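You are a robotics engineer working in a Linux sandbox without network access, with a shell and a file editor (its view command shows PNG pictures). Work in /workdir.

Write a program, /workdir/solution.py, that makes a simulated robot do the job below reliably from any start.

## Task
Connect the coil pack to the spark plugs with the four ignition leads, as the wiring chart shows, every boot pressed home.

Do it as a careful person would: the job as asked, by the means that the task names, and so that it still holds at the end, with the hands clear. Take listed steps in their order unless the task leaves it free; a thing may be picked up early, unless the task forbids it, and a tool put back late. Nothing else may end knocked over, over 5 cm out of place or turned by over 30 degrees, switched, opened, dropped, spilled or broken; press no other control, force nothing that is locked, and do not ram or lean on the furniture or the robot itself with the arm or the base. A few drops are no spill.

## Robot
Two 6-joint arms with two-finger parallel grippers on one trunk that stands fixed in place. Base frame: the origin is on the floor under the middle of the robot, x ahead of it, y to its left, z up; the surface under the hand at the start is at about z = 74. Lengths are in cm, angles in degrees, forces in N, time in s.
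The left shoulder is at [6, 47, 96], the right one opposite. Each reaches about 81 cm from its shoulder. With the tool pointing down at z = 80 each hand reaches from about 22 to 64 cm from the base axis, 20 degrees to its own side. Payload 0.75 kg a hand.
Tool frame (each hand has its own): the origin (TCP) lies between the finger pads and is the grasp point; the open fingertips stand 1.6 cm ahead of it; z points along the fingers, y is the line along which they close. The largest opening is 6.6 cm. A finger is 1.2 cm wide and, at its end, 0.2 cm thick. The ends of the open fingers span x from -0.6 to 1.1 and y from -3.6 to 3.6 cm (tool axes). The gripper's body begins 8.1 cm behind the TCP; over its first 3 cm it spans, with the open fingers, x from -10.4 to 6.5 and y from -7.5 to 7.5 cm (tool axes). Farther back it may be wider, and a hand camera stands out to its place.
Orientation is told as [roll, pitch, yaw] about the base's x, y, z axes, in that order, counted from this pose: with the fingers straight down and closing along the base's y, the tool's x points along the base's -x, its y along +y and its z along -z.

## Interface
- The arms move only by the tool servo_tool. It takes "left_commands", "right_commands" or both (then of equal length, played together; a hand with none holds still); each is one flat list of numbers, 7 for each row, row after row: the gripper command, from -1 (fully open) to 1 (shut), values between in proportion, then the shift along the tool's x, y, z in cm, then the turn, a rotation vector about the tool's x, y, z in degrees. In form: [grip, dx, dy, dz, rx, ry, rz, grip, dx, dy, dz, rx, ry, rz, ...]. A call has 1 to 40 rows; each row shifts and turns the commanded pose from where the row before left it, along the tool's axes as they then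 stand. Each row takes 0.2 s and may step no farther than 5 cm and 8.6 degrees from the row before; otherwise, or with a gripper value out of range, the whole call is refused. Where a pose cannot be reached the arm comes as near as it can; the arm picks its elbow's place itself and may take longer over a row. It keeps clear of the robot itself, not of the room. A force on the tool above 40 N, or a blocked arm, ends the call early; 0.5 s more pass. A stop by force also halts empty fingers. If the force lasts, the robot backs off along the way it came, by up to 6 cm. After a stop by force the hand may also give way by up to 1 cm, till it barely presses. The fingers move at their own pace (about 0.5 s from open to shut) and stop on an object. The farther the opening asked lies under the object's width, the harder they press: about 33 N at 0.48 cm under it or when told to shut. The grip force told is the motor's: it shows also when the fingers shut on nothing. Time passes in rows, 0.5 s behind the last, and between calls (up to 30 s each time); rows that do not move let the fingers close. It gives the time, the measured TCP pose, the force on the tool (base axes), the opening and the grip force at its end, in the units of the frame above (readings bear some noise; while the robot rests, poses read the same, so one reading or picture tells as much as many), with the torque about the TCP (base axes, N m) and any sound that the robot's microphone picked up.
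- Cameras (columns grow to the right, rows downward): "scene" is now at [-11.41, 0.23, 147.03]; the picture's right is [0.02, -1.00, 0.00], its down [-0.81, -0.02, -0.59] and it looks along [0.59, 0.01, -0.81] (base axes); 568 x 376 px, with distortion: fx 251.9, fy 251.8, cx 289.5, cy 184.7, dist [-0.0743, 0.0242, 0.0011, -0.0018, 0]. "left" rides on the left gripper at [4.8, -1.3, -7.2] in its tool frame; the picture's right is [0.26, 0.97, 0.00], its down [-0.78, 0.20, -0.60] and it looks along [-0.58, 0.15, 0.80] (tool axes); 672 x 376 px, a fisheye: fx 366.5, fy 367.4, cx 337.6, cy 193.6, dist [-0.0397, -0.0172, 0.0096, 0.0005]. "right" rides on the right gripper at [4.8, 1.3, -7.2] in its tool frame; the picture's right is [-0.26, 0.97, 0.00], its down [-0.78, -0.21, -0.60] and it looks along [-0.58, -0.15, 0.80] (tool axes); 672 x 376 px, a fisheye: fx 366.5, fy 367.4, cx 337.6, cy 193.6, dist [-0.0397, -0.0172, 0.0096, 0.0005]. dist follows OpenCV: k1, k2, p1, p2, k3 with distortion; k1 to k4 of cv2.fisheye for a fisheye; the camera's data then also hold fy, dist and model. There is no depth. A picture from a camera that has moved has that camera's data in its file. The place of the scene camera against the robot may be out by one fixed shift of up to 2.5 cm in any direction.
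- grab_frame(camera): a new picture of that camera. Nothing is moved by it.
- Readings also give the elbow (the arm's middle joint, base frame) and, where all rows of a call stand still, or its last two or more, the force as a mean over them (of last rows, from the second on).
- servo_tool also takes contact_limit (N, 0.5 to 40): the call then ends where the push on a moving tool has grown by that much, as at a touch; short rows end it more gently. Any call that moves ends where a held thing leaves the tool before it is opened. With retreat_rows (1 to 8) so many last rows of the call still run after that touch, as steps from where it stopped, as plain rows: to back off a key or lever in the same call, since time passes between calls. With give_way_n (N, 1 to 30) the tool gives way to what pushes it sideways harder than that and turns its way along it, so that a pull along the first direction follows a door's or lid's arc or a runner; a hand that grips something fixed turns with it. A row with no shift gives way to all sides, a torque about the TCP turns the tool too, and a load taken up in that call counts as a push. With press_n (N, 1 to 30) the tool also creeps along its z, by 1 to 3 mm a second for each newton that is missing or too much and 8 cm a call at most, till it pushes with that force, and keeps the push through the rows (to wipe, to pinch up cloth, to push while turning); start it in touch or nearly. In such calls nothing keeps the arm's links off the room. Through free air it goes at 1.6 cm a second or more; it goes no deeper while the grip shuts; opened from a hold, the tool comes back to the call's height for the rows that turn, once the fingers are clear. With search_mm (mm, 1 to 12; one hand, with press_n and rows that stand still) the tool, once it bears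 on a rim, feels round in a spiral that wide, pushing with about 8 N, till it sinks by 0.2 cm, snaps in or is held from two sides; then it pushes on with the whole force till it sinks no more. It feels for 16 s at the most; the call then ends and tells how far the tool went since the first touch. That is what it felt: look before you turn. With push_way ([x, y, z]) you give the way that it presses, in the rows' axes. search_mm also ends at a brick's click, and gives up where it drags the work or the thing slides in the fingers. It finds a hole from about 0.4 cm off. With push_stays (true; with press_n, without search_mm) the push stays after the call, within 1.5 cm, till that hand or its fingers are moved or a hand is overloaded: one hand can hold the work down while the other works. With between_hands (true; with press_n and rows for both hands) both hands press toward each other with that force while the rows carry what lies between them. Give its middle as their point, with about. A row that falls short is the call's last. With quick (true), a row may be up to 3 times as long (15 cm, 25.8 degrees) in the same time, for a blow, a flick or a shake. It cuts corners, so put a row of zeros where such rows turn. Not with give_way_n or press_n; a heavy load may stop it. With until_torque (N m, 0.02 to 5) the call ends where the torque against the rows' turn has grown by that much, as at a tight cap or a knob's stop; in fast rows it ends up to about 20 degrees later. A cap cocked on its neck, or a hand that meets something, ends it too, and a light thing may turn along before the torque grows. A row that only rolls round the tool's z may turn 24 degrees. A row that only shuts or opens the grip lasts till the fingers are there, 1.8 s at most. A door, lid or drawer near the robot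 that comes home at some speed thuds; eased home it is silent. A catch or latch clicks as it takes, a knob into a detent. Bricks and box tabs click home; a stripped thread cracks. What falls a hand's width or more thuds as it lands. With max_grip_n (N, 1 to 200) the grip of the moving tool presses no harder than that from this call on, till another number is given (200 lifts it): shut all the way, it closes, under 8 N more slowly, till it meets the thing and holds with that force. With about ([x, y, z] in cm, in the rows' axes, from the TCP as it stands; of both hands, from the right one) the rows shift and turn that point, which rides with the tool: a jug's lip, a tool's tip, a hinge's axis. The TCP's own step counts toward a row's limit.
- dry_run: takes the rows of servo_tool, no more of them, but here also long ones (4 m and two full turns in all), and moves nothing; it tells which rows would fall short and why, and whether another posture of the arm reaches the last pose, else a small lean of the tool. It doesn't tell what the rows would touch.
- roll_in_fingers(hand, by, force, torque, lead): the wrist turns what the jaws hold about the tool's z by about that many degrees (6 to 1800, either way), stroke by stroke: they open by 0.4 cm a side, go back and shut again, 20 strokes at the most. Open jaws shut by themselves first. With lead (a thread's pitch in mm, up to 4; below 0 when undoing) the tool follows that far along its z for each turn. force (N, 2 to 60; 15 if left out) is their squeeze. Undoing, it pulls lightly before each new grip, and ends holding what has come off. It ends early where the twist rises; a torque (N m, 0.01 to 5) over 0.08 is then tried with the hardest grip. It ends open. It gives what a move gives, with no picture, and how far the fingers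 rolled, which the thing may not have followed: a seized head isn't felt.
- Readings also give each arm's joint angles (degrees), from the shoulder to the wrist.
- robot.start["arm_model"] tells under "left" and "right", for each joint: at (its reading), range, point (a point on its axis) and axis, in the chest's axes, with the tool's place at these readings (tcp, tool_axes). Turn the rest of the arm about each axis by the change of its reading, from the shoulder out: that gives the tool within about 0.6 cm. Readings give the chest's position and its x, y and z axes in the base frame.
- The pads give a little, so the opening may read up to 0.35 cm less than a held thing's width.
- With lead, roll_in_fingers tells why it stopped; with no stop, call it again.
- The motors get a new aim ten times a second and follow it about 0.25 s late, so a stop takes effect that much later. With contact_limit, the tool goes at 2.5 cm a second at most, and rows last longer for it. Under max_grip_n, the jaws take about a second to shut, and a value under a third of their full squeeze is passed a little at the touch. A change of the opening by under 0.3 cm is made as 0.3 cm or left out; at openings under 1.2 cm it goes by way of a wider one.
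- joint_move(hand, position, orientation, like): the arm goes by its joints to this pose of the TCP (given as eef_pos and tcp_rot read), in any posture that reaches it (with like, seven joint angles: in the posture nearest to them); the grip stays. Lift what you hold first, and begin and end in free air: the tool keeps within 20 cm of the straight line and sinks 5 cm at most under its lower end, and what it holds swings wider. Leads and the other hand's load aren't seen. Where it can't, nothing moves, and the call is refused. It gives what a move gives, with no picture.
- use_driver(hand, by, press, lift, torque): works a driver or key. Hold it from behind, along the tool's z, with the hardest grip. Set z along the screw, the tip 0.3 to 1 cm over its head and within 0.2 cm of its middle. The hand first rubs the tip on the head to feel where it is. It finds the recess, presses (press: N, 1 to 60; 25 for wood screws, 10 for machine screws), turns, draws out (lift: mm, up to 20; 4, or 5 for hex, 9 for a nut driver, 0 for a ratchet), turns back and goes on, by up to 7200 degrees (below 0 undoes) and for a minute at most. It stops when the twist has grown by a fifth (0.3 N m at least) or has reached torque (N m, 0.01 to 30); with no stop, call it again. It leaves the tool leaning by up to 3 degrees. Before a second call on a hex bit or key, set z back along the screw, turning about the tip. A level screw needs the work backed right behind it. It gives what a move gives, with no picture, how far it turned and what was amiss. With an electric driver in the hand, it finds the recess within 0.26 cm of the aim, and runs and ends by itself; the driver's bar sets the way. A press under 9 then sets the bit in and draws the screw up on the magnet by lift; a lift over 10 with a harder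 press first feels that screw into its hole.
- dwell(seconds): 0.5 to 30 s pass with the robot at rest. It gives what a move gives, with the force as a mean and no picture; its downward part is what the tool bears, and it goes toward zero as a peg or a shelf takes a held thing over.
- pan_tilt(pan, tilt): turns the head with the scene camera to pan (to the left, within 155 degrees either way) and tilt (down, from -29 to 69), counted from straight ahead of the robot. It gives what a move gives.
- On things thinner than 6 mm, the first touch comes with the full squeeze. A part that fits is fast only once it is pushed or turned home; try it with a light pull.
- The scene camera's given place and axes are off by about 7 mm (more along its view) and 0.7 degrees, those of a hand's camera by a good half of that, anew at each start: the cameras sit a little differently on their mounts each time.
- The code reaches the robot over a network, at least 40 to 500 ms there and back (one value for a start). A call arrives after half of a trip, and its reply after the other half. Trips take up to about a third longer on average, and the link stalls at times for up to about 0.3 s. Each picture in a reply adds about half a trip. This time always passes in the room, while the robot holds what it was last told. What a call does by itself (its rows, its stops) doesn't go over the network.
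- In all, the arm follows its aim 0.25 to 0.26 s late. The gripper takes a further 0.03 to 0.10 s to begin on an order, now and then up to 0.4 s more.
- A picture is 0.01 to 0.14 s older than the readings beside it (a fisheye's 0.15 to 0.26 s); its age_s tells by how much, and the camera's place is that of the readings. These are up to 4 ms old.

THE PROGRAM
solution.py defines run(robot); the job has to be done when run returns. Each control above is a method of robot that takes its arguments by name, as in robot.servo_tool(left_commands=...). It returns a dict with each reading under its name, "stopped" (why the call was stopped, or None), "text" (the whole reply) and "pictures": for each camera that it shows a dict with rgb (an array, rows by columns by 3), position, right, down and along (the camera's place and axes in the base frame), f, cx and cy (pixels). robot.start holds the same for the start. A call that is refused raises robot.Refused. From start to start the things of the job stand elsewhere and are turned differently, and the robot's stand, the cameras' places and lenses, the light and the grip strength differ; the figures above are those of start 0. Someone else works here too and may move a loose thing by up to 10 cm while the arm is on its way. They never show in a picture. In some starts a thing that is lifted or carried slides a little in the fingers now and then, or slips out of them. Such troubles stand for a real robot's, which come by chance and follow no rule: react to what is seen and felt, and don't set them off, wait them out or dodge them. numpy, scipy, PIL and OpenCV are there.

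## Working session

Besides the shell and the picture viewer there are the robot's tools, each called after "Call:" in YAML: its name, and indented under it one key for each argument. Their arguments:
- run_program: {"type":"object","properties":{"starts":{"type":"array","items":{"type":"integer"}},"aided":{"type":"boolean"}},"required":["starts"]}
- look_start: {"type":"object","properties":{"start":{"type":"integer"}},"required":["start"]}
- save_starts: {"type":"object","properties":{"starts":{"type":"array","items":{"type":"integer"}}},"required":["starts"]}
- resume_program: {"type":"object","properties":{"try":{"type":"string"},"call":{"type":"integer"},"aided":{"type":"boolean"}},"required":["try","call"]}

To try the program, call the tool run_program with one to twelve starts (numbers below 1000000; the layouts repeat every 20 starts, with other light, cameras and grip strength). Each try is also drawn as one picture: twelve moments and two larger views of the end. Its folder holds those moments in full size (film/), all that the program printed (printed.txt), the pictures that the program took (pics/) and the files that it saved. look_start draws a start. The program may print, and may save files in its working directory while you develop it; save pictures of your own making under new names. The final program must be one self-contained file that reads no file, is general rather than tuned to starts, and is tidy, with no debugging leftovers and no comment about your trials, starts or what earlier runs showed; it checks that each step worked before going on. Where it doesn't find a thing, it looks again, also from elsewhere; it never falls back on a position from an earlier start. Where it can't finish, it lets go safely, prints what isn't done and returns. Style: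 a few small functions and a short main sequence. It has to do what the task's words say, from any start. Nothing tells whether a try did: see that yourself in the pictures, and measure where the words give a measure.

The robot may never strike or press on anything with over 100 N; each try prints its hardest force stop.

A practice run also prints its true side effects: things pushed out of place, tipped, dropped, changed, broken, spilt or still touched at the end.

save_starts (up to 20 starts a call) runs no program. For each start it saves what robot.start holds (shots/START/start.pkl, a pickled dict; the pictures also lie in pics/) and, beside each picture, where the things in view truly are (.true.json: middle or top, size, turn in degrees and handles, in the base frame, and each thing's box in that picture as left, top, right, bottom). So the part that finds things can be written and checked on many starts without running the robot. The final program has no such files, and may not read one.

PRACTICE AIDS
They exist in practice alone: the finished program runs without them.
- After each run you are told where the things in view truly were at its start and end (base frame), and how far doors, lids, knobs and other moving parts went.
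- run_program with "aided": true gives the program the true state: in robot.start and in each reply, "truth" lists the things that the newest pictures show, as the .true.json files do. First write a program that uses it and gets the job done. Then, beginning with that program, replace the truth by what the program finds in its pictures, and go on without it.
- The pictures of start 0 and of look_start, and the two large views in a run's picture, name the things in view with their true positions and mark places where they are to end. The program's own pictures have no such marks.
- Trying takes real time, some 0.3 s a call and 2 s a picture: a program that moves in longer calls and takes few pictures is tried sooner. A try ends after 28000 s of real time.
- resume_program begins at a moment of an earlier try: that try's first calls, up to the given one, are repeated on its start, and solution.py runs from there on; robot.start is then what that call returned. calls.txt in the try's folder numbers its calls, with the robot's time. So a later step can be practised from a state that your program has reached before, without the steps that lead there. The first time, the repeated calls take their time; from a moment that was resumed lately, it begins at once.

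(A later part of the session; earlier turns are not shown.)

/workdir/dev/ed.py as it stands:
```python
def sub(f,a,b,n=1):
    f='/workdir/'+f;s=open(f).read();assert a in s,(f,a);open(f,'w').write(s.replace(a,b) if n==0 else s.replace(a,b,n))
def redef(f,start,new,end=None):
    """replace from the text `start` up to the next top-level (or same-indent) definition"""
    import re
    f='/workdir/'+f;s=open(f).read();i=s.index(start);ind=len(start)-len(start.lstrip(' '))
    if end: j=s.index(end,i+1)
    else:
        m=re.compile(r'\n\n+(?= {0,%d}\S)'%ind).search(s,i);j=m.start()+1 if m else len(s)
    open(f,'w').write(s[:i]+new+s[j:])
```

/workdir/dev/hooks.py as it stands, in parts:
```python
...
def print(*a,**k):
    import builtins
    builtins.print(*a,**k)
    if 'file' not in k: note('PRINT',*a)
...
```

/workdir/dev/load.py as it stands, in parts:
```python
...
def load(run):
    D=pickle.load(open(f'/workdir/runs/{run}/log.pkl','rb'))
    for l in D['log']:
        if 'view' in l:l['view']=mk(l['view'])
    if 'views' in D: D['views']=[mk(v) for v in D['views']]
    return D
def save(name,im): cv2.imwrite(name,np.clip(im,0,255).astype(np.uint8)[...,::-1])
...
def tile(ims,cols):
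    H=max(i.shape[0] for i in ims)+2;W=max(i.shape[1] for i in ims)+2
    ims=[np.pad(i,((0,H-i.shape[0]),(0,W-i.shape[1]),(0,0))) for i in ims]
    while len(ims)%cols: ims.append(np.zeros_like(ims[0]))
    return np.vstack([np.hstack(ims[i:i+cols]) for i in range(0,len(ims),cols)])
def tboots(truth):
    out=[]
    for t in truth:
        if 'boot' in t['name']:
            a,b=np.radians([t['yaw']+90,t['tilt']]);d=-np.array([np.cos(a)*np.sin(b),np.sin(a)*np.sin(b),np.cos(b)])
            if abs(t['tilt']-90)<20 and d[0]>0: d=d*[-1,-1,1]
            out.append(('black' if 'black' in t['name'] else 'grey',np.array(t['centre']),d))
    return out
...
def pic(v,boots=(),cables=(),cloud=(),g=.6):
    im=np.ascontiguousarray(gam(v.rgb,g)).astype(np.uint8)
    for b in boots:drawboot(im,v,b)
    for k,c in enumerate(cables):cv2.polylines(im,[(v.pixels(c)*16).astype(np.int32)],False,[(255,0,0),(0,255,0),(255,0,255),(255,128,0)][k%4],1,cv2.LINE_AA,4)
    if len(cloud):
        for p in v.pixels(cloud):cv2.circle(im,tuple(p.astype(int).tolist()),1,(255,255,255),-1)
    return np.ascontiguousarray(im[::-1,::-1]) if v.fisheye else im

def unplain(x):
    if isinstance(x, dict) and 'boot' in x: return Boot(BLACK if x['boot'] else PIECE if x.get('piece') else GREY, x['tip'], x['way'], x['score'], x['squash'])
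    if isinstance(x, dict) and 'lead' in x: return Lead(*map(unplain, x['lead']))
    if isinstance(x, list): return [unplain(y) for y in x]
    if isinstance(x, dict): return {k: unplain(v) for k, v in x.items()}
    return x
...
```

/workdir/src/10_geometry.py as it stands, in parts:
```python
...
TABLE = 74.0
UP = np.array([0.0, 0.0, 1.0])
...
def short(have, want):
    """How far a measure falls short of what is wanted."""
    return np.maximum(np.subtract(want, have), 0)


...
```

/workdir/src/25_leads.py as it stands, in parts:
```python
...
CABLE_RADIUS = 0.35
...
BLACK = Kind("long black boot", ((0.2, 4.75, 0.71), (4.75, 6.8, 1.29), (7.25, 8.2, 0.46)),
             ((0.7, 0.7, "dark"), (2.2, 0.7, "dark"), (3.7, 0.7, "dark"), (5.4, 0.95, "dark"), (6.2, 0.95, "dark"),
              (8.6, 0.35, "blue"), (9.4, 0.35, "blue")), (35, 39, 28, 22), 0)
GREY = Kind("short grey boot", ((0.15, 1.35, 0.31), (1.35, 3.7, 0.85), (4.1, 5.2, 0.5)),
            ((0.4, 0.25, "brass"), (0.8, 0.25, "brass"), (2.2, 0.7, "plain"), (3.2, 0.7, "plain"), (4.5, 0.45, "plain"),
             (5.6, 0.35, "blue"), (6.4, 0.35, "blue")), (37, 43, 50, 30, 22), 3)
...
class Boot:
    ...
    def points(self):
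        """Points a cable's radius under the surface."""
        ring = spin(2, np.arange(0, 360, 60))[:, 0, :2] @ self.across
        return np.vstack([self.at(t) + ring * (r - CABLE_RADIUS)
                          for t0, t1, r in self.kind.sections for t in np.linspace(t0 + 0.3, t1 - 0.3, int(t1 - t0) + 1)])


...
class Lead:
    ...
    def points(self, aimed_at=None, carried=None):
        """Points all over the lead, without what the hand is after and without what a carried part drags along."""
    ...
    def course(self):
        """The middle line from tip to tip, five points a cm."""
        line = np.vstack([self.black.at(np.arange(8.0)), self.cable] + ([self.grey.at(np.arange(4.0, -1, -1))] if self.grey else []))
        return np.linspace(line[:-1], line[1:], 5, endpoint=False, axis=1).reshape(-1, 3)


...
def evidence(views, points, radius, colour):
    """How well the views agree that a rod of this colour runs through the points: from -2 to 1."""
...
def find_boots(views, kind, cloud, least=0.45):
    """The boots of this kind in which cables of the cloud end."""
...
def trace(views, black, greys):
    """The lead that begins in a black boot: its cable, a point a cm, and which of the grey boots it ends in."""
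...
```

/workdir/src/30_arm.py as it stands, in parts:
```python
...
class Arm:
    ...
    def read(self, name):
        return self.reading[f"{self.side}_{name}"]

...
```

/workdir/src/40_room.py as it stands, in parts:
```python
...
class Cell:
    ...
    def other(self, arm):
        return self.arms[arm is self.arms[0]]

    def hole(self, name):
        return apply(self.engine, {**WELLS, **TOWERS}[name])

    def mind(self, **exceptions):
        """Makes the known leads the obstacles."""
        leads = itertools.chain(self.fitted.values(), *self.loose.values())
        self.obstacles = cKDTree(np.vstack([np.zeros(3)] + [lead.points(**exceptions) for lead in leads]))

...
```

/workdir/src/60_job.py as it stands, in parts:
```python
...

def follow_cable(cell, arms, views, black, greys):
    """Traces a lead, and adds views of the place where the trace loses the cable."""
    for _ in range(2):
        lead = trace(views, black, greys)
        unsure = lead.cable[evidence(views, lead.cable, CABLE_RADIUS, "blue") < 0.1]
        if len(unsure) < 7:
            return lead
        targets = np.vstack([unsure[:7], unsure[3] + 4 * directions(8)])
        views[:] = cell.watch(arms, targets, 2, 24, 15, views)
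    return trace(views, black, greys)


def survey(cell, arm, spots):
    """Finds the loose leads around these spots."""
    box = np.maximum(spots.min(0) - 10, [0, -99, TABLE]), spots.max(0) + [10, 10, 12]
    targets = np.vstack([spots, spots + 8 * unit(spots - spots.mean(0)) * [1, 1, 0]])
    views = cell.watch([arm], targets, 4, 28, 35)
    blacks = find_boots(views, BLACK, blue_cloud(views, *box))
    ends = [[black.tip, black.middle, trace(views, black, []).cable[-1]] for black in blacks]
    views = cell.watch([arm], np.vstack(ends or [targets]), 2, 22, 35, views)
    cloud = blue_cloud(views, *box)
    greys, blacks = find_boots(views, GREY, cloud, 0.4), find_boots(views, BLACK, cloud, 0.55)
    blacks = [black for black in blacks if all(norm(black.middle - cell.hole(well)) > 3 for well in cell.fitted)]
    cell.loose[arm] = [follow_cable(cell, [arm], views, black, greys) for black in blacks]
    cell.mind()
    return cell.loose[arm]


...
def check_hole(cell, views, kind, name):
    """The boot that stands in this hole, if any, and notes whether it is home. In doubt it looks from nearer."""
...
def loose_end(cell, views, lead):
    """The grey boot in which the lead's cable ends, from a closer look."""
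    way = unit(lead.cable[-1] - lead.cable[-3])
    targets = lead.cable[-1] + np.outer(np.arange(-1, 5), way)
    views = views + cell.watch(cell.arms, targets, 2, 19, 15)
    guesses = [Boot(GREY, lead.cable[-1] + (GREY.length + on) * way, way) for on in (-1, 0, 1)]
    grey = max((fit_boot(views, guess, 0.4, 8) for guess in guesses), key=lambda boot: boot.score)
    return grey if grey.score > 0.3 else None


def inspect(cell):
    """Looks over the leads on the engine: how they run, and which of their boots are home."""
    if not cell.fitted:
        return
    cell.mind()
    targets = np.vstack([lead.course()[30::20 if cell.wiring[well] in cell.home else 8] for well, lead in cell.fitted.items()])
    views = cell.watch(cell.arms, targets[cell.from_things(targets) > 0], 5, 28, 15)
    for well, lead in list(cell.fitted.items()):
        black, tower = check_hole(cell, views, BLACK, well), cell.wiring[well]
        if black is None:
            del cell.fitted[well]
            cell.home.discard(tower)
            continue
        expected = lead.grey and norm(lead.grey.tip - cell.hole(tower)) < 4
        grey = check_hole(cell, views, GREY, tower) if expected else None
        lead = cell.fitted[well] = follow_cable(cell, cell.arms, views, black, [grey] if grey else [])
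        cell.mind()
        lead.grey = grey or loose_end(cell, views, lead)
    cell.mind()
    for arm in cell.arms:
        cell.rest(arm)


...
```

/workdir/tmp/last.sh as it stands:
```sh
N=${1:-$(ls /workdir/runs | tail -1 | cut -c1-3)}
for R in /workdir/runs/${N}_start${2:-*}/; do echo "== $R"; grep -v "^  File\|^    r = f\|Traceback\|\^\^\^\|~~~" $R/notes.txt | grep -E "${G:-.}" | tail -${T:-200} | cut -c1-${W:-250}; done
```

```bash
cd /workdir && W=230 sh tmp/last.sh 050 31 | awk -F'[# ]' '$2>=187 && $2<=400' | cut -c1-230; W=200 G='bear|wiring' sh tmp/last.sh 050 33 | tail -22
```

```text
#187 t445 c51  inspected 2 26 [black [48.2 -2.  76.8] [ 0.01 -0.   -1.  ] s0.57 -> grey [47.1 -5.5 81.5] [ 0.05  0.03 -1.  ] s0.61 n37 top102]
#187 t445 c51 STEP 2 False ['2']
#187 t445 c51  plan left grey 4.5 head -17 pitch 35 q[ 62.  51.  66. -67.  40.  88.] [0.8 0.  0.6] 0.7
#187 t445 c51  plan right grey 3.2 head 22 pitch 34 q[  54.   34.  100. -102.   27.  124.] [0.8 0.  0.6] 0.7
#190 t453 c51  again 27 [ 0.04  0.06 -0.12] [-0.03 -0.01 -0.  ] 0.90
#203 t470 c51  took [-0.   -0.16 -0.54] w 1.55 26.7
#204 t471 c52   route right 13 clear [1.61 4.18 2.78] ease 14 strain 0.0 top 89 roll -0.1 0.0
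#206 t478 c52  carried head 20 pitch 38 q[ 65.  20. 123. -99.  34. 131.] [-0.14 -0.23  1.93] w 1.55
#214 t492 c54  measured 30 [-0.63 -0.   -0.06] [-0.02  0.05  0.02] 0.63 at [ 0.21 -0.02  2.5 ] [-0.    0.05 -1.  ] true [0.22 0.35 2.64] [-0.02  0.01 -1.  ]
#229 t515 c54  entered True [ 0.12  0.1  -0.88] [ 0.01 -0.01 -1.  ] [3.5, 0.8, 3.5] true [-0.14  0.49 -0.76] [-0.05  0.02 -1.  ]
#231 t525 c54    call servo_tool {'press_n': 17, 'give_way_n': 1} {'heard': 'snap'} 
#232 t530 c54  pressed grey 17 [ 0.09  0.07 -1.48] [ 0.  0. -1.] [1.8, 1.5, 13.6] true [-0.11  0.37 -1.36] [-0.03  0.01 -1.  ]
#250 t572 c58  in_hole black 35 [ 0.02  0.01 -4.72] [ 0.01  0.   -1.  ] 0.59
#250 t572 c59  in_hole grey 35 [-0.   -0.   -1.32] [-0.01 -0.02 -1.  ] 0.40
#252 t586 c60 STEP 3 False ['2', 'D']
#271 t627 c74  survey 41 [black [ 25.7 -41.1  75.3] [-0.93 -0.38 -0.  ] s1.03 -> grey [ 30.7 -44.2  74.9] [-0.93 -0.37 -0.  ] s0.75 n37 top75] True
#271 t627 c74  survey 41 [black [ 39.  -28.9  75.3] [-0.91  0.42 -0.01] s0.89 -> grey [ 40.  -34.9  75.2] [-0.91  0.42 -0.01] s0.79 n37 top75] False
#271 t627 c75  plan right black 6.4 head 169 pitch 54 q[14. 54. 70. 15. 90. 38.] [0.82 0.   0.57] 1.2
#274 t641 c75  again 42 [-0.11  0.01 -0.16] [0.   0.   0.03] 0.99
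#286 t657 c75  took [-0.09 -0.05 -0.08] w 1.67 27.0
#287 t662 c75  hoisted [ 41.75 -33.31 100.51] [-0.88  0.41 -0.26] head 179 pitch 68 q[ 17.  19.  77.   7. 105.  48.]
#287 t662 c76   route right 43 clear [ 4.4  10.58  3.65] ease 15 strain 9.2 top 101 roll -0.2 0.5
#290 t675 c76  carried head 106 pitch 36 q[  25.   41.   75.   59.   69. -105.] [-0.34 -0.28  1.71] w 1.67
#298 t690 c79  measured 45 [ 0.11 -0.1   0.07] [-0.01 -0.01  0.01] 0.72 at [-0.2  -0.23  1.56] [-0.01 -0.   -1.  ] true [-0.14  0.32  1.7 ] [ 0.01 -0.02 -1.  ]
#311 t710 c79  entered True [-0.    0.05 -2.09] [-0.02 -0.   -1.  ] [-0.7, -0.4, 9.4] true [ 0.09  0.37 -2.  ] [ 0.02 -0.03 -1.  ]
#314 t726 c79    call servo_tool {'press_n': 20, 'give_way_n': 1} {'heard': 'snap'} 
#315 t731 c79  pressed black 20 [-0.08 -0.04 -4.99] [-0.02 -0.   -1.  ] [-7.0, -1.1, 13.8] true [-0.06  0.47 -4.8 ] [ 0. -0. -1.]
#333 t762 c82  in_hole black 50 [ 0.02 -0.01 -4.78] [ 0.01 -0.   -1.  ] 0.50
#333 t762 c84  in_hole grey 50 [-0.01  0.02 -1.42] [-0.01 -0.01 -1.  ] 0.40
#333 t762 c85  in_hole black 50 [ 0.02  0.01 -4.71] [ 0.   -0.01 -1.  ] 0.55
#341 t792 c89  inspected 3 52 [black [48.1 -9.  76.8] [ 0.   -0.01 -1.  ] s0.55 -> grey [ 35.5 -10.8  78.8] [-0.02 -0.04 -1.  ] s0.54 n37 top99]
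#341 t792 c89 STEP 3 False ['2', '3', 'D']
#341 t792 c89  plan left grey 36.2 head -34 pitch 22 q[  74.   50.   83. -110.   40.  136.] [0.93 0.   0.37] 1.2
#341 t792 c89  plan right grey 34.6 head -4 pitch 38 q[ 71.  32. 109. -73.  53. 127.] [0.8 0.  0.6] 1.2
#344 t799 c90  again 53 [-0.03  0.07 -0.04] [ 0.    0.01 -0.  ] 0.58
#353 t811 c90  took [ 0.07  0.1  -0.06] w 1.56 26.6
#354 t813 c91   route right 14 clear [-0.18  3.26 -0.64] ease 26 strain 0.0 top 89 roll -0.1 0.2
#355 t815 c91    call servo_tool {} {'stopped': 'stopped in row 5 (right hand): the force on the tool passed its limit at 48 N (the readings are from after the stop); the commanded pose is now the measured one'} 
#356 t816 c91 PRINT Setback: the right arm was stopped (stopped in row 5 (right hand): the force on the tool passed its limit at 48 N (the readings are from after the stop); the commanded pose is now the measured one)
#380 t864 c94  in_hole black 58 [ 0.02 -0.01 -4.74] [ 0.01 -0.   -1.  ] 0.62
#380 t864 c96  in_hole grey 58 [ 0.03 -0.02 -1.25] [-0.01 -0.04 -1.  ] 0.57
#380 t864 c98  in_hole black 58 [ 0.01 -0.01 -4.73] [ 0. -0. -1.] 0.60
#380 t864 c99  in_hole grey 58 [ 0.02 -0.01 -0.18] [ 0.02  0.59 -0.81] -0.15
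#389 t890 c102  in_hole grey 61 [ 0.02  0.01 -1.51] [ 0.17  0.21 -0.96] -0.01
#397 t916 c108  inspected 3 63 [black [48.1 -9.  76.8] [ 0. -0. -1.] s0.60 -> grey [50.8 -6.3 81.5] [-0.06  0.03 -1.  ] s0.71 n37 top102]
#397 t916 c108 STEP 3 False ['2', '3', 'D']
#397 t916 c108  plan left grey inf 
#397 t916 c108  plan right grey 10.5 head 110 pitch 34 q[  26.   57.   53.   58.   75. -101.] [0.8 0.  0.6] 1.2
#400 t923 c108  again 64 [-0.02  0.08 -0.12] [-0.   -0.03 -0.  ] 0.78
#58 t111 c8 wiring {'1': 'B', '2': 'D', '3': 'C', '4': 'A'} 2 engine [48.19  4.96] chart [60.68  8.75] -1.0
#104 t192 c27  bear [-0.27  0.23 -0.59] [10.5, -3.2, -5.6] 6.59 [([70.8, 8.5, 87.4], -91.0, 1)]
#109 t196 c27  bear [-0.35  0.04 -0.47] [5.9, -2.4, -5.4] 6.59 [([70.8, 8.4, 87.4], -91.0, 1)]
#114 t199 c27  bear [-0.05 -0.21 -0.1 ] [5.1, 0.0, 2.7] 6.59 [([70.8, 8.4, 87.4], -91.0, 1)]
#119 t203 c27  bear [-0.46 -0.98 -0.07] [-5.2, -1.2, -0.2] 6.59 [([70.6, 9.0, 87.4], -91.0, 1)]
#124 t208 c27  bear [-0.29 -0.24 -0.09] [-8.1, -1.0, 6.0] 6.55 [([70.0, 12.7, 87.5], -92.0, 1)]
#129 t212 c27  bear [-0.03 -0.02  0.03] [-6.6, -0.9, 0.0] 6.59 [([69.7, 16.2, 87.5], -95.0, 1)]
#133 t218 c27  bear [-0.04 -0.03 -0.01] [-0.2, -0.1, 3.3] 5.5 [([69.5, 16.1, 87.4], -95.0, 1)]
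#140 t227 c27  bear [ 0.05 -0.15  0.  ] [-0.8, -1.8, 2.0] 4.41 [([69.3, 15.6, 87.4], -96.0, 1)]
#147 t237 c27  bear [-0.16 -0.43 -0.08] [2.0, -3.0, 4.9] 3.31 [([68.9, 15.2, 87.4], -96.0, 1)]
#154 t245 c27  bear [-0.03 -0.13 -0.07] [4.4, -1.9, -0.6] 2.5 [([68.2, 15.5, 87.4], -99.0, 1)]
#161 t257 c27  bear [0.01 0.03 0.08] [1.2, -1.5, -0.9] 1.87 [([68.5, 15.9, 87.5], -98.0, 1)]
#165 t268 c27  bear [-0.   -0.15 -0.05] [6.4, -1.4, -0.4] 1.05 [([68.5, 15.6, 87.4], -97.0, 0)]
#172 t275 c27  bear [-0.14 -0.32 -0.02] [8.1, -3.7, -0.5] 0.62 [([68.6, 15.4, 87.4], -97.0, 1)]
#179 t283 c27  bear [-0.11 -0.44 -0.04] [3.5, -2.8, 1.2] 0.62 [([68.6, 15.5, 87.4], -97.0, 1)]
#185 t295 c27  bear [-0.05 -0.36 -0.04] [-3.7, -2.2, 4.9] 0.62 [([68.6, 15.6, 87.4], -97.0, 1)]
#191 t307 c28  bear [-0.12 -0.08 -0.06] [-7.6, -1.2, 5.8] 0.62 [([68.2, 15.9, 87.4], -96.0, 1)]
#195 t317 c28  bear [ 0.16 -0.02 -0.05] [-4.8, 0.1, 8.3] 0.59 [([68.1, 9.3, 87.3], -88.0, 0)]
#199 t328 c28  bear [-0.16 -0.04 -0.02] [8.2, 0.9, -0.2] 0.59 [([68.1, 9.3, 87.3], -88.0, 0)]
#204 t339 c28  bear [ 0.06 -0.12 -0.01] [3.2, -0.4, -0.5] 0.59 [([68.1, 9.3, 87.3], -88.0, 0)]
#208 t349 c28  bear [-0.18 -0.01 -0.02] [7.9, -1.1, 0.6] 0.59 [([68.1, 9.3, 87.3], -88.0, 0)]
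#220 t378 c29 wiring {'1': 'B', '2': 'D', '3': 'C', '4': 'A'} 17 engine [48.19  4.96] chart [58.66  9.01] 0.0
```

View /workdir/runs/050_start31/film.png

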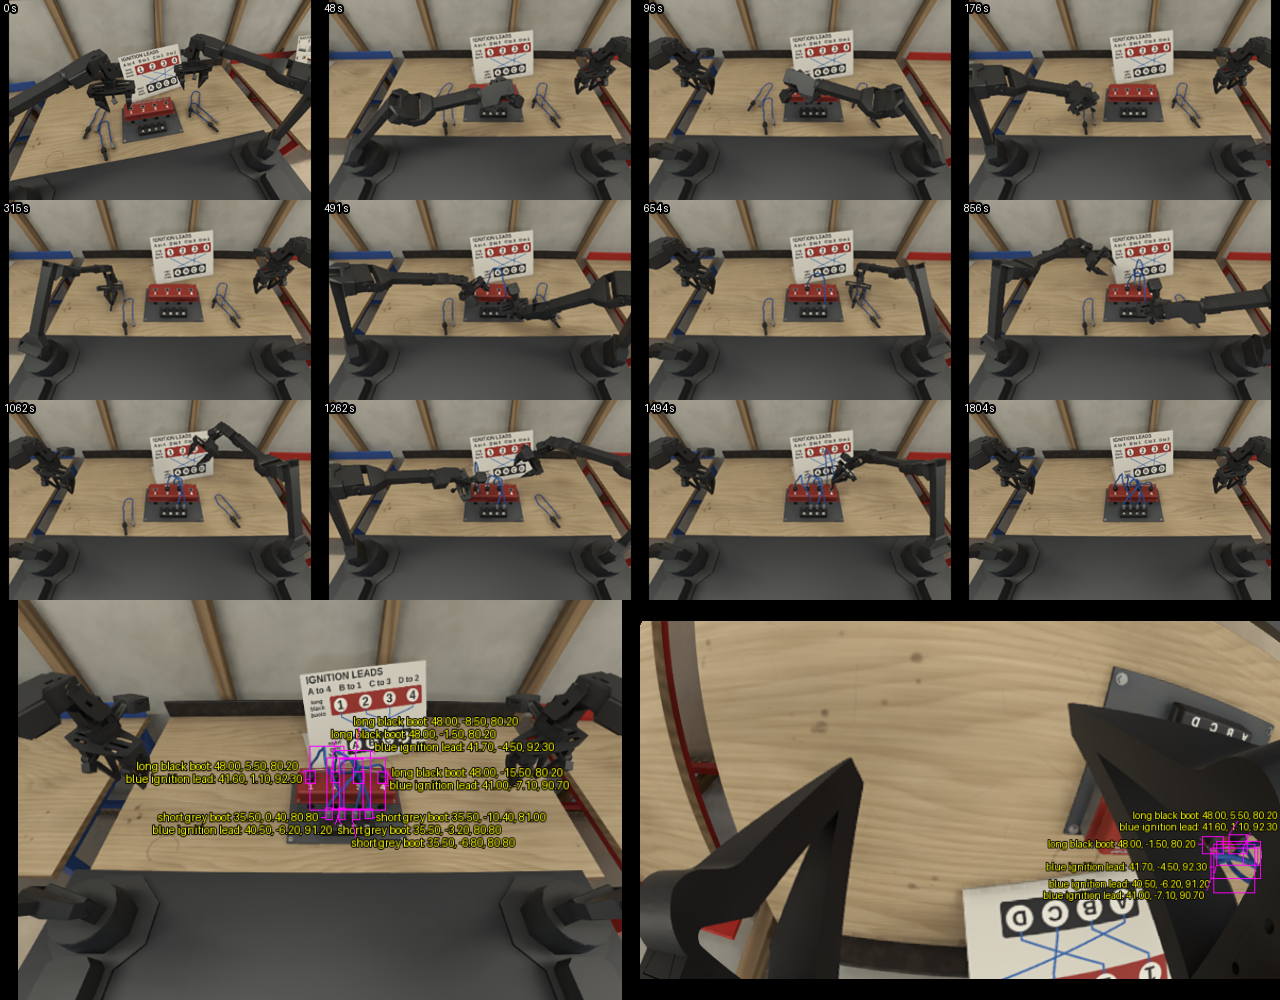

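```bash
cd /workdir && cat src/25_leads.py; cat tmp/v.py; sed -n 1,60p dev/spy.py
```

```text
# ---------------------------------------------------------------- finding the leads

CABLE_RADIUS = 0.35
CABLE_LENGTH = 36


@dataclass(eq=False)
class Kind:
    """The shape of a boot. Places along it count from its tip."""
    name: str
    sections: tuple  # from, to, radius: the part that goes in, the part to hold, the neck
    colours: tuple  # place, radius, colour
    tilts: tuple  # how far the fingers may lean toward its tip, the best first
    cost: float  # what speaks against taking a lead by it

    def __post_init__(self):
        (_, self.depth, thin), (_, _, self.radius), (_, self.length, neck) = self.sections
        self.grip = self.sections[1][1] - 0.65
        sides = [(t, r, a, 0) for t0, t1, r in self.sections for t in np.linspace(t0 + 0.1, t1 - 0.1, 6) for a in (-90, 90)]
        rims = [(0.05, 0.72 * thin, a, 1) for a in (-45, -25, -8, 8, 25, 45)]
        rims += [(self.depth, self.radius, a, 1) for a in (-65, -52, -40, 40, 52, 65)]
        self.outline = np.array(sides + rims + [(self.length, neck, a, 2) for a in (-40, -15, 15, 40)]).T


BLACK = Kind("long black boot", ((0.2, 4.75, 0.71), (4.75, 6.8, 1.29), (7.25, 8.2, 0.46)),
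             ((0.7, 0.7, "dark"), (2.2, 0.7, "dark"), (3.7, 0.7, "dark"), (5.4, 0.95, "dark"), (6.2, 0.95, "dark"),
              (8.6, 0.35, "blue"), (9.4, 0.35, "blue")), (35, 39, 28, 22), 0)
GREY = Kind("short grey boot", ((0.15, 1.35, 0.31), (1.35, 3.7, 0.85), (4.1, 5.2, 0.5)),
            ((0.4, 0.25, "brass"), (0.8, 0.25, "brass"), (2.2, 0.7, "plain"), (3.2, 0.7, "plain"), (4.5, 0.45, "plain"),
             (5.6, 0.35, "blue"), (6.4, 0.35, "blue")), (37, 43, 50, 30, 22), 3)
PIECE = Kind("piece of cable", ((0, 0.5, CABLE_RADIUS), (0.5, 1.85, CABLE_RADIUS), (1.85, 2.4, CABLE_RADIUS)),
             ((0.3, 0.35, "blue"), (1.2, 0.35, "blue"), (2.1, 0.35, "blue")), (15,), 8)


@dataclass(eq=False)
class Boot:
    kind: Kind
    tip: np.ndarray
    way: np.ndarray  # from the cable toward the tip
    score: float = 0.0
    squash: np.ndarray = field(default_factory=lambda: np.eye(3))  # how a grip flattens it

    def at(self, place):
        return self.tip - np.multiply.outer(place, self.way)

    @property
    def middle(self):
        return self.at(self.kind.grip)

    @property
    def across(self):
        return np.linalg.svd(self.way[None])[2][1:]

    def moved(self, T):
        return Boot(self.kind, apply(T, self.tip), T[:3, :3] @ self.way, self.score)

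    def points(self):
        """Points a cable's radius under the surface."""
        ring = spin(2, np.arange(0, 360, 60))[:, 0, :2] @ self.across
        return np.vstack([self.at(t) + ring * (r - CABLE_RADIUS)
                          for t0, t1, r in self.kind.sections for t in np.linspace(t0 + 0.3, t1 - 0.3, int(t1 - t0) + 1)])


@dataclass(eq=False)
class Lead:
    black: Boot
    cable: np.ndarray  # from the black boot on
    grey: Boot = None

    @cached_property
    def pieces(self):
        """Places to pinch the cable, toward the black boot and toward the grey one."""
        def near(cable):
            ways = unit(cable[:-2] - cable[2:])
            return [Boot(PIECE, cable[i + 1] + PIECE.grip * ways[i], ways[i]) for i in (1, 4, 7)]
        return near(self.cable), near(self.cable[::-1])

    def moved(self, T):
        return Lead(self.black.moved(T), apply(T, self.cable), self.grey and self.grey.moved(T))

    def points(self, aimed_at=None, carried=None):
        """Points all over the lead, without what the hand is after and without what a carried part drags along."""
        boots, cable = [boot for boot in (self.black, self.grey) if boot], self.cable
        near_black, near_grey = self.pieces
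        if carried in [self.black, *near_black]:
            return np.zeros((0, 3))
        if carried in boots + near_grey:
            boots, cable = boots[:1], cable[:6]
        if aimed_at in boots + near_black + near_grey:
            boots = [boot for boot in boots if boot is not aimed_at]
            cable = cable[norm(cable - aimed_at.at(aimed_at.kind.length), axis=-1) > (3.5 if aimed_at.kind is PIECE else 2.5)]
        return np.vstack([cable] + [boot.points() for boot in boots])

    def course(self):
        """The middle line from tip to tip, five points a cm."""
        line = np.vstack([self.black.at(np.arange(8.0)), self.cable] + ([self.grey.at(np.arange(4.0, -1, -1))] if self.grey else []))
        return np.linspace(line[:-1], line[1:], 5, endpoint=False, axis=1).reshape(-1, 3)


@lru_cache(maxsize=40)
def colour_map(view, colour):
    """How many pixels deep each pixel lies in a patch of the colour; negative outside."""
    r, g, b = cv2.GaussianBlur(view.rgb, (0, 0), 0.7).transpose(2, 0, 1)
    warmth = (r - b) / (r + b + 20)
    mask = {"blue": warmth < -0.2, "brass": warmth > 0.33, "plain": (np.abs(warmth + 0.04) < 0.12) & (g > 55),
            "dark": (np.abs(warmth) < 0.2) & (g < 95)}[colour]
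    inside, outside = (cv2.distanceTransform(m.astype(np.uint8), cv2.DIST_L2, 5) for m in (mask, ~mask))
    return cv2.GaussianBlur(np.minimum(inside, 99) - np.minimum(outside, 99), (0, 0), 0.7)


@lru_cache(maxsize=20)
def edge_map(view, blur):
    """Thin edges, smeared by blur pixels, as vectors at twice the angle of their normals."""
    image = cv2.GaussianBlur(16 * np.sqrt(view.rgb), (0, 0), 1.0)
    gradient = cv2.Sobel(image, -1, 1, 0) + 1j * cv2.Sobel(image, -1, 0, 1)
    doubled = (gradient ** 2).mean(-1)
    slope = np.sqrt(doubled) * 16
    thin = cv2.Canny(slope.real.astype(np.int16), slope.imag.astype(np.int16), 80, 120, L2gradient=True) > 0
    edges = thin * doubled / (np.abs(doubled) + 20 ** 2)
    return cv2.GaussianBlur(np.dstack([edges.real, edges.imag]).astype(np.float32), (0, 0), blur) * 2.5 * blur


def evidence(views, points, radius, colour):
    """How well the views agree that a rod of this colour runs through the points: from -2 to 1."""
    total = 0
    for view in views:
        pixels, scale, seen = view.sight(points)
        value = np.clip(sample(colour_map(view, colour), pixels) * scale / radius, -2, 1)
        if colour == "blue":
            value = np.maximum(value, np.where(sample(colour_map(view, "dark"), pixels) > 0, -0.7, -2))
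        total = total + np.stack([value * seen, seen])
    return total[0] / np.maximum(total[1] + 0.5, 2.5)


def colour_score(views, kind, tips, ways):
    return np.mean([evidence(views, tips - t * ways, r, colour) for t, r, colour in kind.colours], 0)


def edge_score(view, kind, tips, ways, blur, squash=np.eye(3)):
    """The share of the boot's outline that lies on edges of the picture, smeared by blur cm."""
    t, r, angle, role = kind.outline[..., None]
    tips, ways = tips[:, None], ways[:, None]
    axis = tips - t * ways
    to_eye = view.eye - axis
    near = (to_eye - ways * dot(to_eye, ways)) @ inv(squash)
    angle = np.where(role == 0, np.sign(angle) * np.arccos(r / np.maximum(norm(near, axis=-1, keepdims=True), 2)),
                     np.radians(angle))
    near = unit(near) * np.where((role == 1) & (dot(to_eye, ways) > 0), -1, 1)
    side = np.cross(ways, near)
    points = axis + r * (near * np.cos(angle) + side * np.sin(angle)) @ squash
    along = np.where(role == 0, ways, (side * np.cos(angle) - near * np.sin(angle)) @ squash)
    pixels, scale, seen = view.sight(points)
    u, v = np.moveaxis(unit(view.pixels(points + 0.05 * along) - pixels), -1, 0)
    edges = sample(edge_map(view, max(1, round(blur / np.median(scale)))), pixels)
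    return (np.minimum(edges[..., 0] * (v * v - u * u) - edges[..., 1] * 2 * u * v, 1) * seen).mean(-1)


def fit_boot(views, boot, cm=0.3, degrees=8, prior=None):
    """The pose near the given one that best fits the pictures, found by narrowing random search."""
    kind, random = boot.kind, np.random.default_rng(0)
    mean, spread = np.zeros(5), np.diag([cm] * 3 + [np.radians(degrees)] * 2) ** 2
    for blur in np.repeat([0.25, 0.12, 0.06], 5):
        x = random.multivariate_normal(mean, spread, 200)
        ways = unit(boot.way + x[:, 3:] @ boot.across)
        tips = boot.middle + x[:, :3] + kind.grip * ways
        scores = 0.4 * colour_score(views, kind, tips, ways) + (prior(tips, ways) if prior else 0)
        scores += np.sort([edge_score(view, kind, tips, ways, blur, boot.squash) for view in views], 0)[-4:].mean(0)
        elite = x[np.argsort(scores)[-30:]]
        mean, spread = elite.mean(0), 0.3 * spread + 0.7 * (elite - mean).T @ (elite - mean) / 30
    return Boot(kind, tips[scores.argmax()], ways[scores.argmax()], scores.max())


def spot_cables(view):
    """Points on the table where a scene picture shows long thin blue things."""
    r, _, b = view.rgb.transpose(2, 0, 1)
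    cold = (b - r) / (b + r + 20)
    thin = cv2.morphologyEx(cold, cv2.MORPH_TOPHAT, np.ones((7, 7)))
    points = view.on_plane(np.argwhere((cold > 0.03) & (thin > 0.17))[:, ::-1], UP * (TABLE + 0.5))
    points = points[(np.abs(points - [44, 0, TABLE]) < [26, 64, 1]).all(-1)]
    points = points[best_apart(points, points[:, 0], 2, 200)]
    return points[(norm(points[:, None] - points, axis=-1) < 9).sum(-1) > 5]


def blue_cloud(views, low, high):
    """Points on cables within a box."""
    points = grid(*map(np.arange, low, high, [0.75] * 3))
    points = points[evidence(views, points, CABLE_RADIUS, "blue") > -0.3]
    points = (points[:, None] + grid(*[(-0.25, 0, 0.25)] * 3)).reshape(-1, 3)
    scores = evidence(views, points, CABLE_RADIUS, "blue")
    return points[scores > 0.25][best_apart(points[scores > 0.25], scores[scores > 0.25], 0.55, 600)]


def directions(count):
    """Unit vectors spread evenly over the sphere."""
    z, angle = np.linspace(-1, 1, count), np.arange(count) * np.pi * (3 - 5 ** 0.5)
    return np.column_stack([np.sqrt(1 - z * z) * np.cos(angle), np.sqrt(1 - z * z) * np.sin(angle), z])


def find_boots(views, kind, cloud, least=0.45):
    """The boots of this kind in which cables of the cloud end."""
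    ways = np.tile(directions(400), (len(cloud), 1))
    tips = np.repeat(cloud, 400, 0) + (kind.length + 0.4) * ways
    scores = np.zeros(len(tips))
    for t, r, colour in kind.colours[::-1]:
        scores += evidence(views, tips - t * ways, r, colour)
        keep = np.argsort(scores)[-max(len(scores) // 2, 500):]
        tips, ways, scores = tips[keep], ways[keep], scores[keep]
    scores = scores / len(kind.colours) + np.mean([edge_score(view, kind, tips, ways, 0.25) for view in views], 0)
    seeds = [i for i in best_apart(tips - kind.grip * ways, scores, 1.5, 6) if scores[i] > 0.2]
    boots = [fit_boot(views, Boot(kind, tips[i], ways[i])) for i in seeds]
    order = best_apart(np.array([b.middle for b in boots]), [b.score for b in boots], 1.6 * kind.radius, 6)
    return [boots[i] for i in order if boots[i].score > least]


def trace(views, black, greys):
    """The lead that begins in a black boot: its cable, a point a cm, and which of the grey boots it ends in."""
    bends = np.vstack([[0, 0, 0], 0.15 * directions(14), 0.33 * directions(30), 0.55 * directions(40)])
    paths, ways, scores = black.at(black.kind.length)[None, None], -black.way[None], np.zeros(1)
    endings = []
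    for length in range(1, CABLE_LENGTH + 3):
        onward = unit(ways[:, None] + bends)
        points = paths[:, -1:] + onward
        gain = evidence(views, points, CABLE_RADIUS, "blue") - 3 * (1 - dot(onward, ways[:, None])[..., 0])
        gain -= 3 * np.maximum(TABLE - points[..., 2], 0)
        if length > 5:
            gain -= (norm(points[:, :, None] - paths[:, None, :-4], axis=-1) < 0.6).any(-1)
        scores = (scores[:, None] + gain).ravel()
        points, onward = points.reshape(-1, 3), onward.reshape(-1, 3)
        keep = np.argsort(scores)[-2500:]
        keep = keep[best_apart(np.c_[points, onward][keep], scores[keep], 0.35, 80)]
        paths = np.concatenate([paths[keep // len(bends)], points[keep, None]], 1)
        ways, scores = onward[keep], scores[keep]
        for grey in greys if length >= CABLE_LENGTH - 2 else ():
            miss = norm(paths[:, -1] - grey.at(grey.kind.length), axis=-1) + norm(ways - grey.way, axis=-1)
            endings += [(scores[i] - 3 * miss[i], paths[i], grey) for i in np.flatnonzero(miss < 1.5)]
        if length == CABLE_LENGTH:
            endings.append((scores[0] - 12, paths[0], None))
    return Lead(black, *max(endings, key=lambda e: e[0])[1:])
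# v.py run tag [k] : show the views of the k-th log entry with this tag, cropped
exec(open('/workdir/dev/load.py').read())
run,tag=sys.argv[1:3];k=int(sys.argv[3]) if len(sys.argv)>3 else -1;nv=int(sys.argv[4]) if len(sys.argv)>4 else 4
D=load(run);L=[l for l in D['log'] if l['tag']==tag][k];V=D['views'][L['upto']-nv:L['upto']]
leads=unplain(L.get('leads',[]));boots=[b for b in unplain(L.get('boots',[]))+[x for l in leads for x in (l.black,l.grey)] if b]
for v in V:print(v.side,v.eye)
save('/workdir/tmp/a.png',tile([pic(v,boots,[l.cable for l in leads]) for v in V],2))


import pickle, time, traceback, os
np.set_printoptions(linewidth=220, suppress=True, precision=2)
LOG = []; SENT = []; STATES = {}; G = {}
_out = open('notes.txt', 'w')
def note(*a):
    import builtins
    r = G.get('robot')
    builtins.print('#%d t%.0f c%.0f' % (r.n, r.time, time.process_time()) if r else '', *a, file=_out, flush=True)
class Spy:
    def __init__(s, robot):
        s._r = robot; s.start = robot.start; s.Refused = robot.Refused; s.n = 0; s.truth = robot.start.get('truth'); s.time = 0; G['robot'] = s
    def __getattr__(s, name):
        f = getattr(s._r, name)
        def call(**kw):
            r = f(**kw); s.n += 1; s.truth = r.get('truth', s.truth); s.time = r.get('time', s.time)
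            extra = {k: v for k, v in r.items() if not k.startswith(('left', 'right', 'chest', 'head')) and k not in ('text', 'truth', 'pictures', 'time', 'taken', 'stops so far') and not k.startswith('stopped in') and v}
            odd = [l[:150] for l in r['text'].split('\n') if 'reach' in l or 'short' in l and 'grey' not in l]
            if extra or odd: note('   call', name, {k: v for k, v in kw.items() if not isinstance(v, list)}, extra, odd or '')
            return r
        return call
def wrap(owner, name, after):
    f = owner[name] if isinstance(owner, dict) else getattr(owner, name)
    def g(*a, **k):
        r = f(*a, **k); after(r, *a, **k); return r
    owner.__setitem__(name, g) if isinstance(owner, dict) else setattr(owner, name, g)
def plain(x):
    if isinstance(x, Boot): return dict(boot=x.kind is BLACK, piece=x.kind is PIECE, tip=x.tip, way=x.way, score=x.score, squash=x.squash)
    if isinstance(x, Lead): return dict(lead=[plain(x.black), x.cable, plain(x.grey)])
    if isinstance(x, View): return x.index
    if isinstance(x, Arm): return x.side
    if isinstance(x, (list, tuple)): return [plain(y) for y in x]
    if isinstance(x, dict): return {plain(k): plain(v) for k, v in x.items()}
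    return x
def unplain(x):
    if isinstance(x, dict) and 'boot' in x: return Boot(BLACK if x['boot'] else PIECE if x.get('piece') else GREY, x['tip'], x['way'], x['score'], x['squash'])
    if isinstance(x, dict) and 'lead' in x: return Lead(*map(unplain, x['lead']))
    if isinstance(x, list): return [unplain(y) for y in x]
    if isinstance(x, dict): return {k: unplain(v) for k, v in x.items()}
    return x
VIEWS = []
def _looked(view, cell, arm, **k):
    view.index = len(VIEWS)
    VIEWS.append({**view.__dict__, 'rgb': cv2.imencode('.jpg', view.rgb.astype(np.uint8), [cv2.IMWRITE_JPEG_QUALITY, 97, cv2.IMWRITE_JPEG_SAMPLING_FACTOR, cv2.IMWRITE_JPEG_SAMPLING_FACTOR_444])[1], 'depth': view.depth.astype(np.float16), 'tool': arm.T, 'side': arm.side, 'n': arm.robot.n, 'truth': arm.robot.truth})
wrap(Cell, 'look', _looked)
def _sent(r, self, poses, **options):
    SENT.append(dict(side=self.side, n=self.robot.n, rows=len(poses), before=self.solve(poses[-2]) if len(poses) > 1 else None, aim=self.solve(self.aim), read=self.solve(self.read_pose()), F=self.read('contact_force'), options=options, w=self.read('width')))
wrap(Arm, 'send', _sent)
def keep(tag, **kw): LOG.append(dict(tag=tag, n=G['robot'].n, **plain(kw)))
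def state(cell): return plain(dict(engine=cell.engine, chart=cell.chart, errors=[a.errors for a in cell.arms], fitted=cell.fitted, loose=cell.loose, extra=set(cell.home), wiring=cell.wiring, mishaps=list(cell.mishaps), readings=[{k: v for k, v in a.reading.items() if k != 'pictures'} for a in cell.arms], aims=[a.aim for a in cell.arms], openings=[a.opening for a in cell.arms]))
def dump(cell):
    pickle.dump(dict(log=LOG, sent=SENT, views=VIEWS, states=STATES, start={**cell.robot.start}, **state(cell)), open('log.pkl', 'wb'))
def truth_boots(truth):
    out = []
    for t in truth or []:
        if 'boot' in t['name']:
            a, b = np.radians([t['yaw'] + 90, t['tilt']])
            out.append(('black' if 'black' in t['name'] else 'grey', np.array(t['centre']), -np.array([np.cos(a) * np.sin(b), np.sin(a) * np.sin(b), np.cos(b)])))
    return out
```

```bash
cd /workdir && python - <<'E'
exec(open('/workdir/dev/load.py').read())
D=load('050_start31')
L=[l for l in D['log'] if l['tag']=='inspect'];print([(l['n'],l['upto']) for l in L])
l=L[2];leads=unplain(l['leads']);V=D['views'][45:52]
boots=[x for a in leads for x in (a.black,a.grey) if x]
save('tmp/a.png',tile([pic(v,boots,[a.cable for a in leads]) for v in V[:6]],2))
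for v in D['views'][44:66:2]:
    print(v.n,[ (c.round(2).tolist()) for k,c,d in tboots(v.truth) if k=='grey' and c[2]>76])
E
```

```text
[(98, 9), (187, 26), (252, 35), (341, 52), (397, 63), (467, 72), (551, 89), (610, 98), (711, 121), (769, 130)]
298 [[35.5, -10.4, 80.8], [51.4, -5.8, 85.2]]
324 [[35.5, -10.4, 80.8], [50.9, -5.9, 83.5]]
330 [[35.5, -10.4, 80.8], [50.9, -5.9, 83.5]]
336 [[35.5, -10.4, 80.8], [50.9, -5.9, 83.5]]
344 [[35.5, -10.4, 80.8], [50.9, -5.9, 83.5]]
371 [[35.5, -10.4, 81.0], [50.9, -5.9, 83.5]]
377 [[35.5, -10.4, 81.0], [50.9, -5.9, 83.5]]
383 [[35.5, -10.4, 81.0], [50.9, -5.9, 83.5]]
389 [[35.5, -10.4, 81.0], [50.9, -5.9, 83.5]]
395 [[35.5, -10.4, 81.0], [50.9, -5.9, 83.5]]
419 [[35.5, -10.4, 81.0], [35.4, -7.1, 83.7]]
```

View /workdir/tmp/a.png

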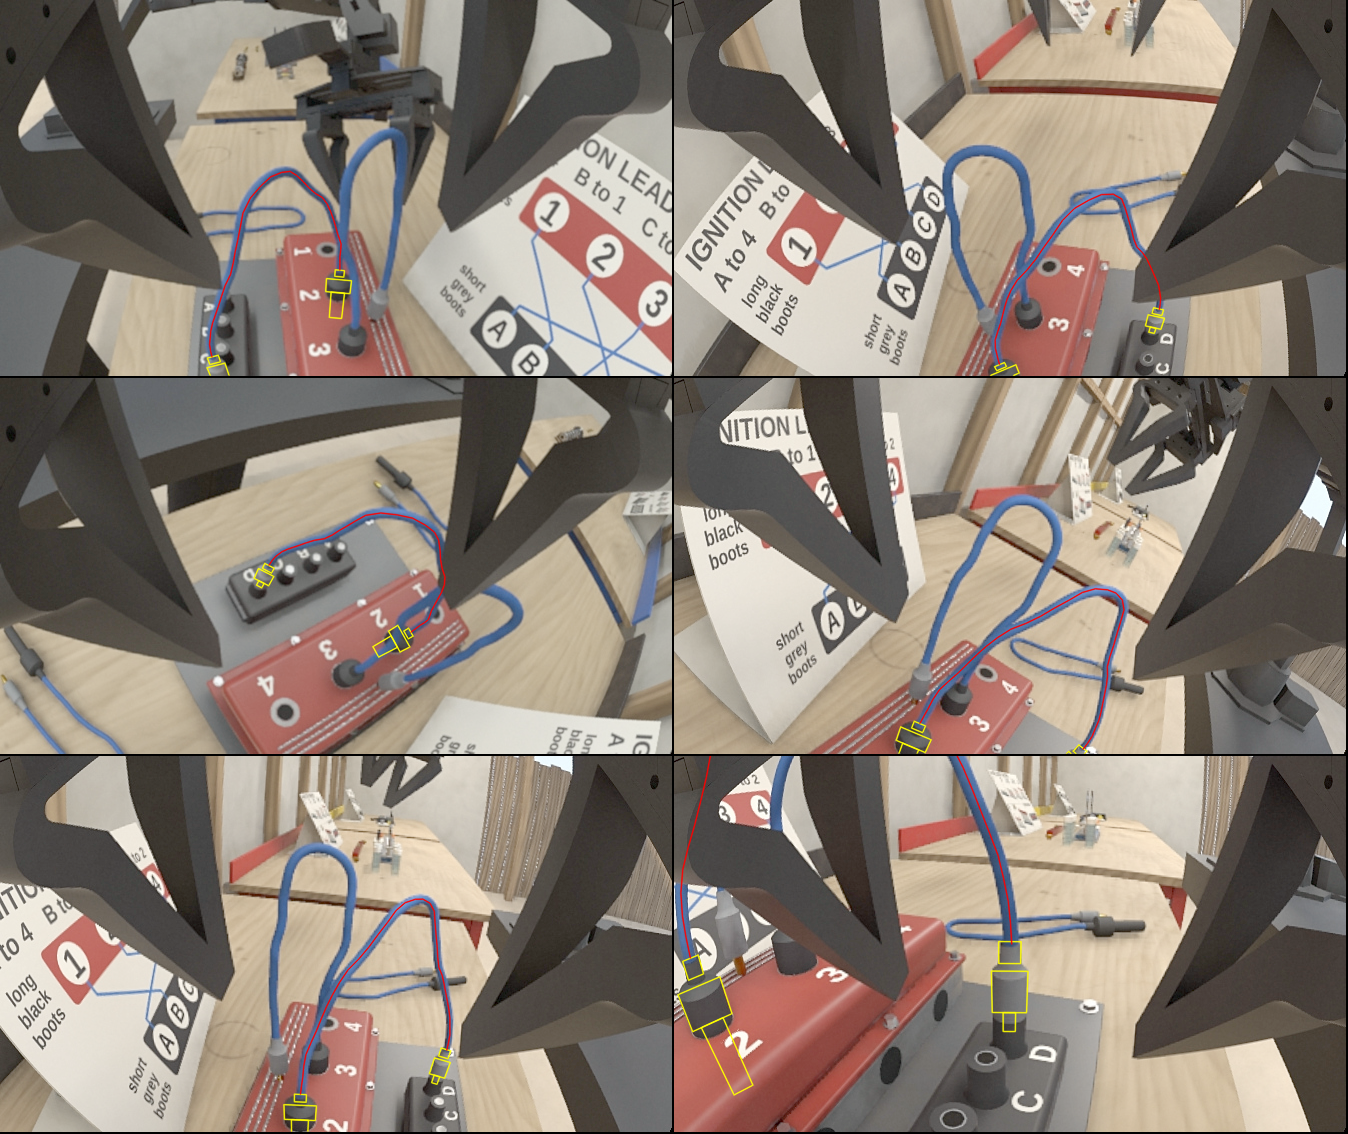

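```bash
cd /workdir && python - <<'E'
exec(open('dev/ed.py').read())
sub('src/25_leads.py','''def trace(views, black, greys):
    """The lead that begins in a black boot: its cable, a point a cm, and which of the grey boots it ends in."""
''','''def trace(views, black, greys, others=()):
    """The lead that begins in a black boot and is none of the others: its cable, a point a cm, and its grey boot."""
    taken = cKDTree(np.vstack([np.zeros(3)] + [other.course() for other in others]))
''')
sub('src/25_leads.py','''        gain -= 3 * np.maximum(TABLE - points[..., 2], 0)
''','''        gain -= 3 * short(points[..., 2], TABLE) + 2 * (taken.query(points, distance_upper_bound=1)[0] < 0.55)
''')
sub('src/60_job.py','''def follow_cable(cell, arms, views, black, greys):''','''def follow_cable(cell, arms, views, black, greys, others=()):''')
sub('src/60_job.py','''        lead = trace(views, black, greys)
''','''        lead = trace(views, black, greys, others)
''')
sub('src/60_job.py','''    return trace(views, black, greys)
''','''    return trace(views, black, greys, others)
''')
sub('src/60_job.py','''    greys, blacks = find_boots(views, GREY, cloud, 0.4), find_boots(views, BLACK, cloud, 0.55)
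    blacks = [black for black in blacks if all(norm(black.middle - cell.hole(well)) > 3 for well in cell.fitted)]
''','''    greys = [grey for grey in find_boots(views, GREY, cloud, 0.4) if not cell.plugged(grey)]
    blacks = [black for black in find_boots(views, BLACK, cloud, 0.55) if not cell.plugged(black)]
''')
sub('src/60_job.py','''    return grey if grey.score > 0.3 else None
''','''    return grey if grey.score > 0.3 and not cell.plugged(grey) else None
''')
sub('src/60_job.py','''    for well, lead in list(cell.fitted.items()):
        black, tower = check_hole(cell, views, BLACK, well), cell.wiring[well]
''','''    traced = []
    for well in sorted(cell.fitted, key=lambda well: cell.wiring[well] not in cell.home):
        lead, black, tower = cell.fitted[well], check_hole(cell, views, BLACK, well), cell.wiring[well]
''')
sub('src/60_job.py','''        lead = cell.fitted[well] = follow_cable(cell, cell.arms, views, black, [grey] if grey else [])
        cell.mind()
''','''        lead = cell.fitted[well] = follow_cable(cell, cell.arms, views, black, [grey] if grey else [], traced)
        traced += [lead] if lead.grey else []
        cell.mind()
''')
sub('src/40_room.py','''    def mind(self, **exceptions):''','''    def plugged(self, boot):
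        """Whether this is one of the boots that have been plugged in."""
        seats = [self.hole(name) + (boot.kind.grip - boot.kind.depth) * UP for name in self.home | set(self.fitted)]
        return any(norm(boot.middle - seat) < 1.6 * boot.kind.radius for seat in seats)

    def mind(self, **exceptions):''')
E
python - <<'E'
exec(open('/workdir/dev/load.py').read())
D=load('050_start31')
L=[l for l in D['log'] if l['tag']=='inspect']
l=L[3];leads=unplain(l['leads'])
for n in (50,52):
  V=D['views'][45:n]
  a=trace(V,leads[0].black,[leads[0].grey]);print(a.grey is not None)
  for o in ((),[a]):
    b=trace(V,leads[1].black,[],o);print(n,len(o),b.cable[-1],evidence(V,b.cable,CABLE_RADIUS,'blue').round(1))
save('tmp/a.png',tile([pic(v,[],[x.cable for x in leads]+[b.cable]) for v in V[:6]],2))
E
```

```text
True
50 0 [51.15 -6.43 86.67] [0.8 0.7 0.7 0.6 0.7 0.8 0.9 0.7 0.7 0.6 0.6 0.6 0.6 0.7 0.7 0.7 0.7 0.6 0.6 0.7 0.7 0.7 0.6 0.7 0.7 0.7 0.7 0.6 0.6 0.6 0.6 0.6 0.6 0.6 0.6 0.6 0.5]
50 1 [51.15 -6.43 86.67] [0.8 0.7 0.7 0.6 0.7 0.8 0.9 0.7 0.7 0.6 0.6 0.6 0.6 0.7 0.7 0.7 0.7 0.6 0.6 0.7 0.7 0.7 0.6 0.7 0.7 0.7 0.7 0.6 0.6 0.6 0.6 0.6 0.6 0.6 0.6 0.6 0.5]
True
52 0 [51.22 -6.48 86.72] [0.8 0.7 0.7 0.7 0.7 0.8 0.8 0.7 0.7 0.6 0.6 0.6 0.6 0.7 0.7 0.7 0.7 0.6 0.6 0.6 0.6 0.7 0.6 0.6 0.7 0.7 0.7 0.6 0.6 0.6 0.7 0.7 0.6 0.7 0.6 0.6 0.6]
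52 1 [51.22 -6.48 86.72] [0.8 0.7 0.7 0.7 0.7 0.8 0.8 0.7 0.7 0.6 0.6 0.6 0.6 0.7 0.7 0.7 0.7 0.6 0.6 0.6 0.6 0.7 0.6 0.6 0.7 0.7 0.7 0.6 0.6 0.6 0.7 0.7 0.6 0.7 0.6 0.6 0.6]
```

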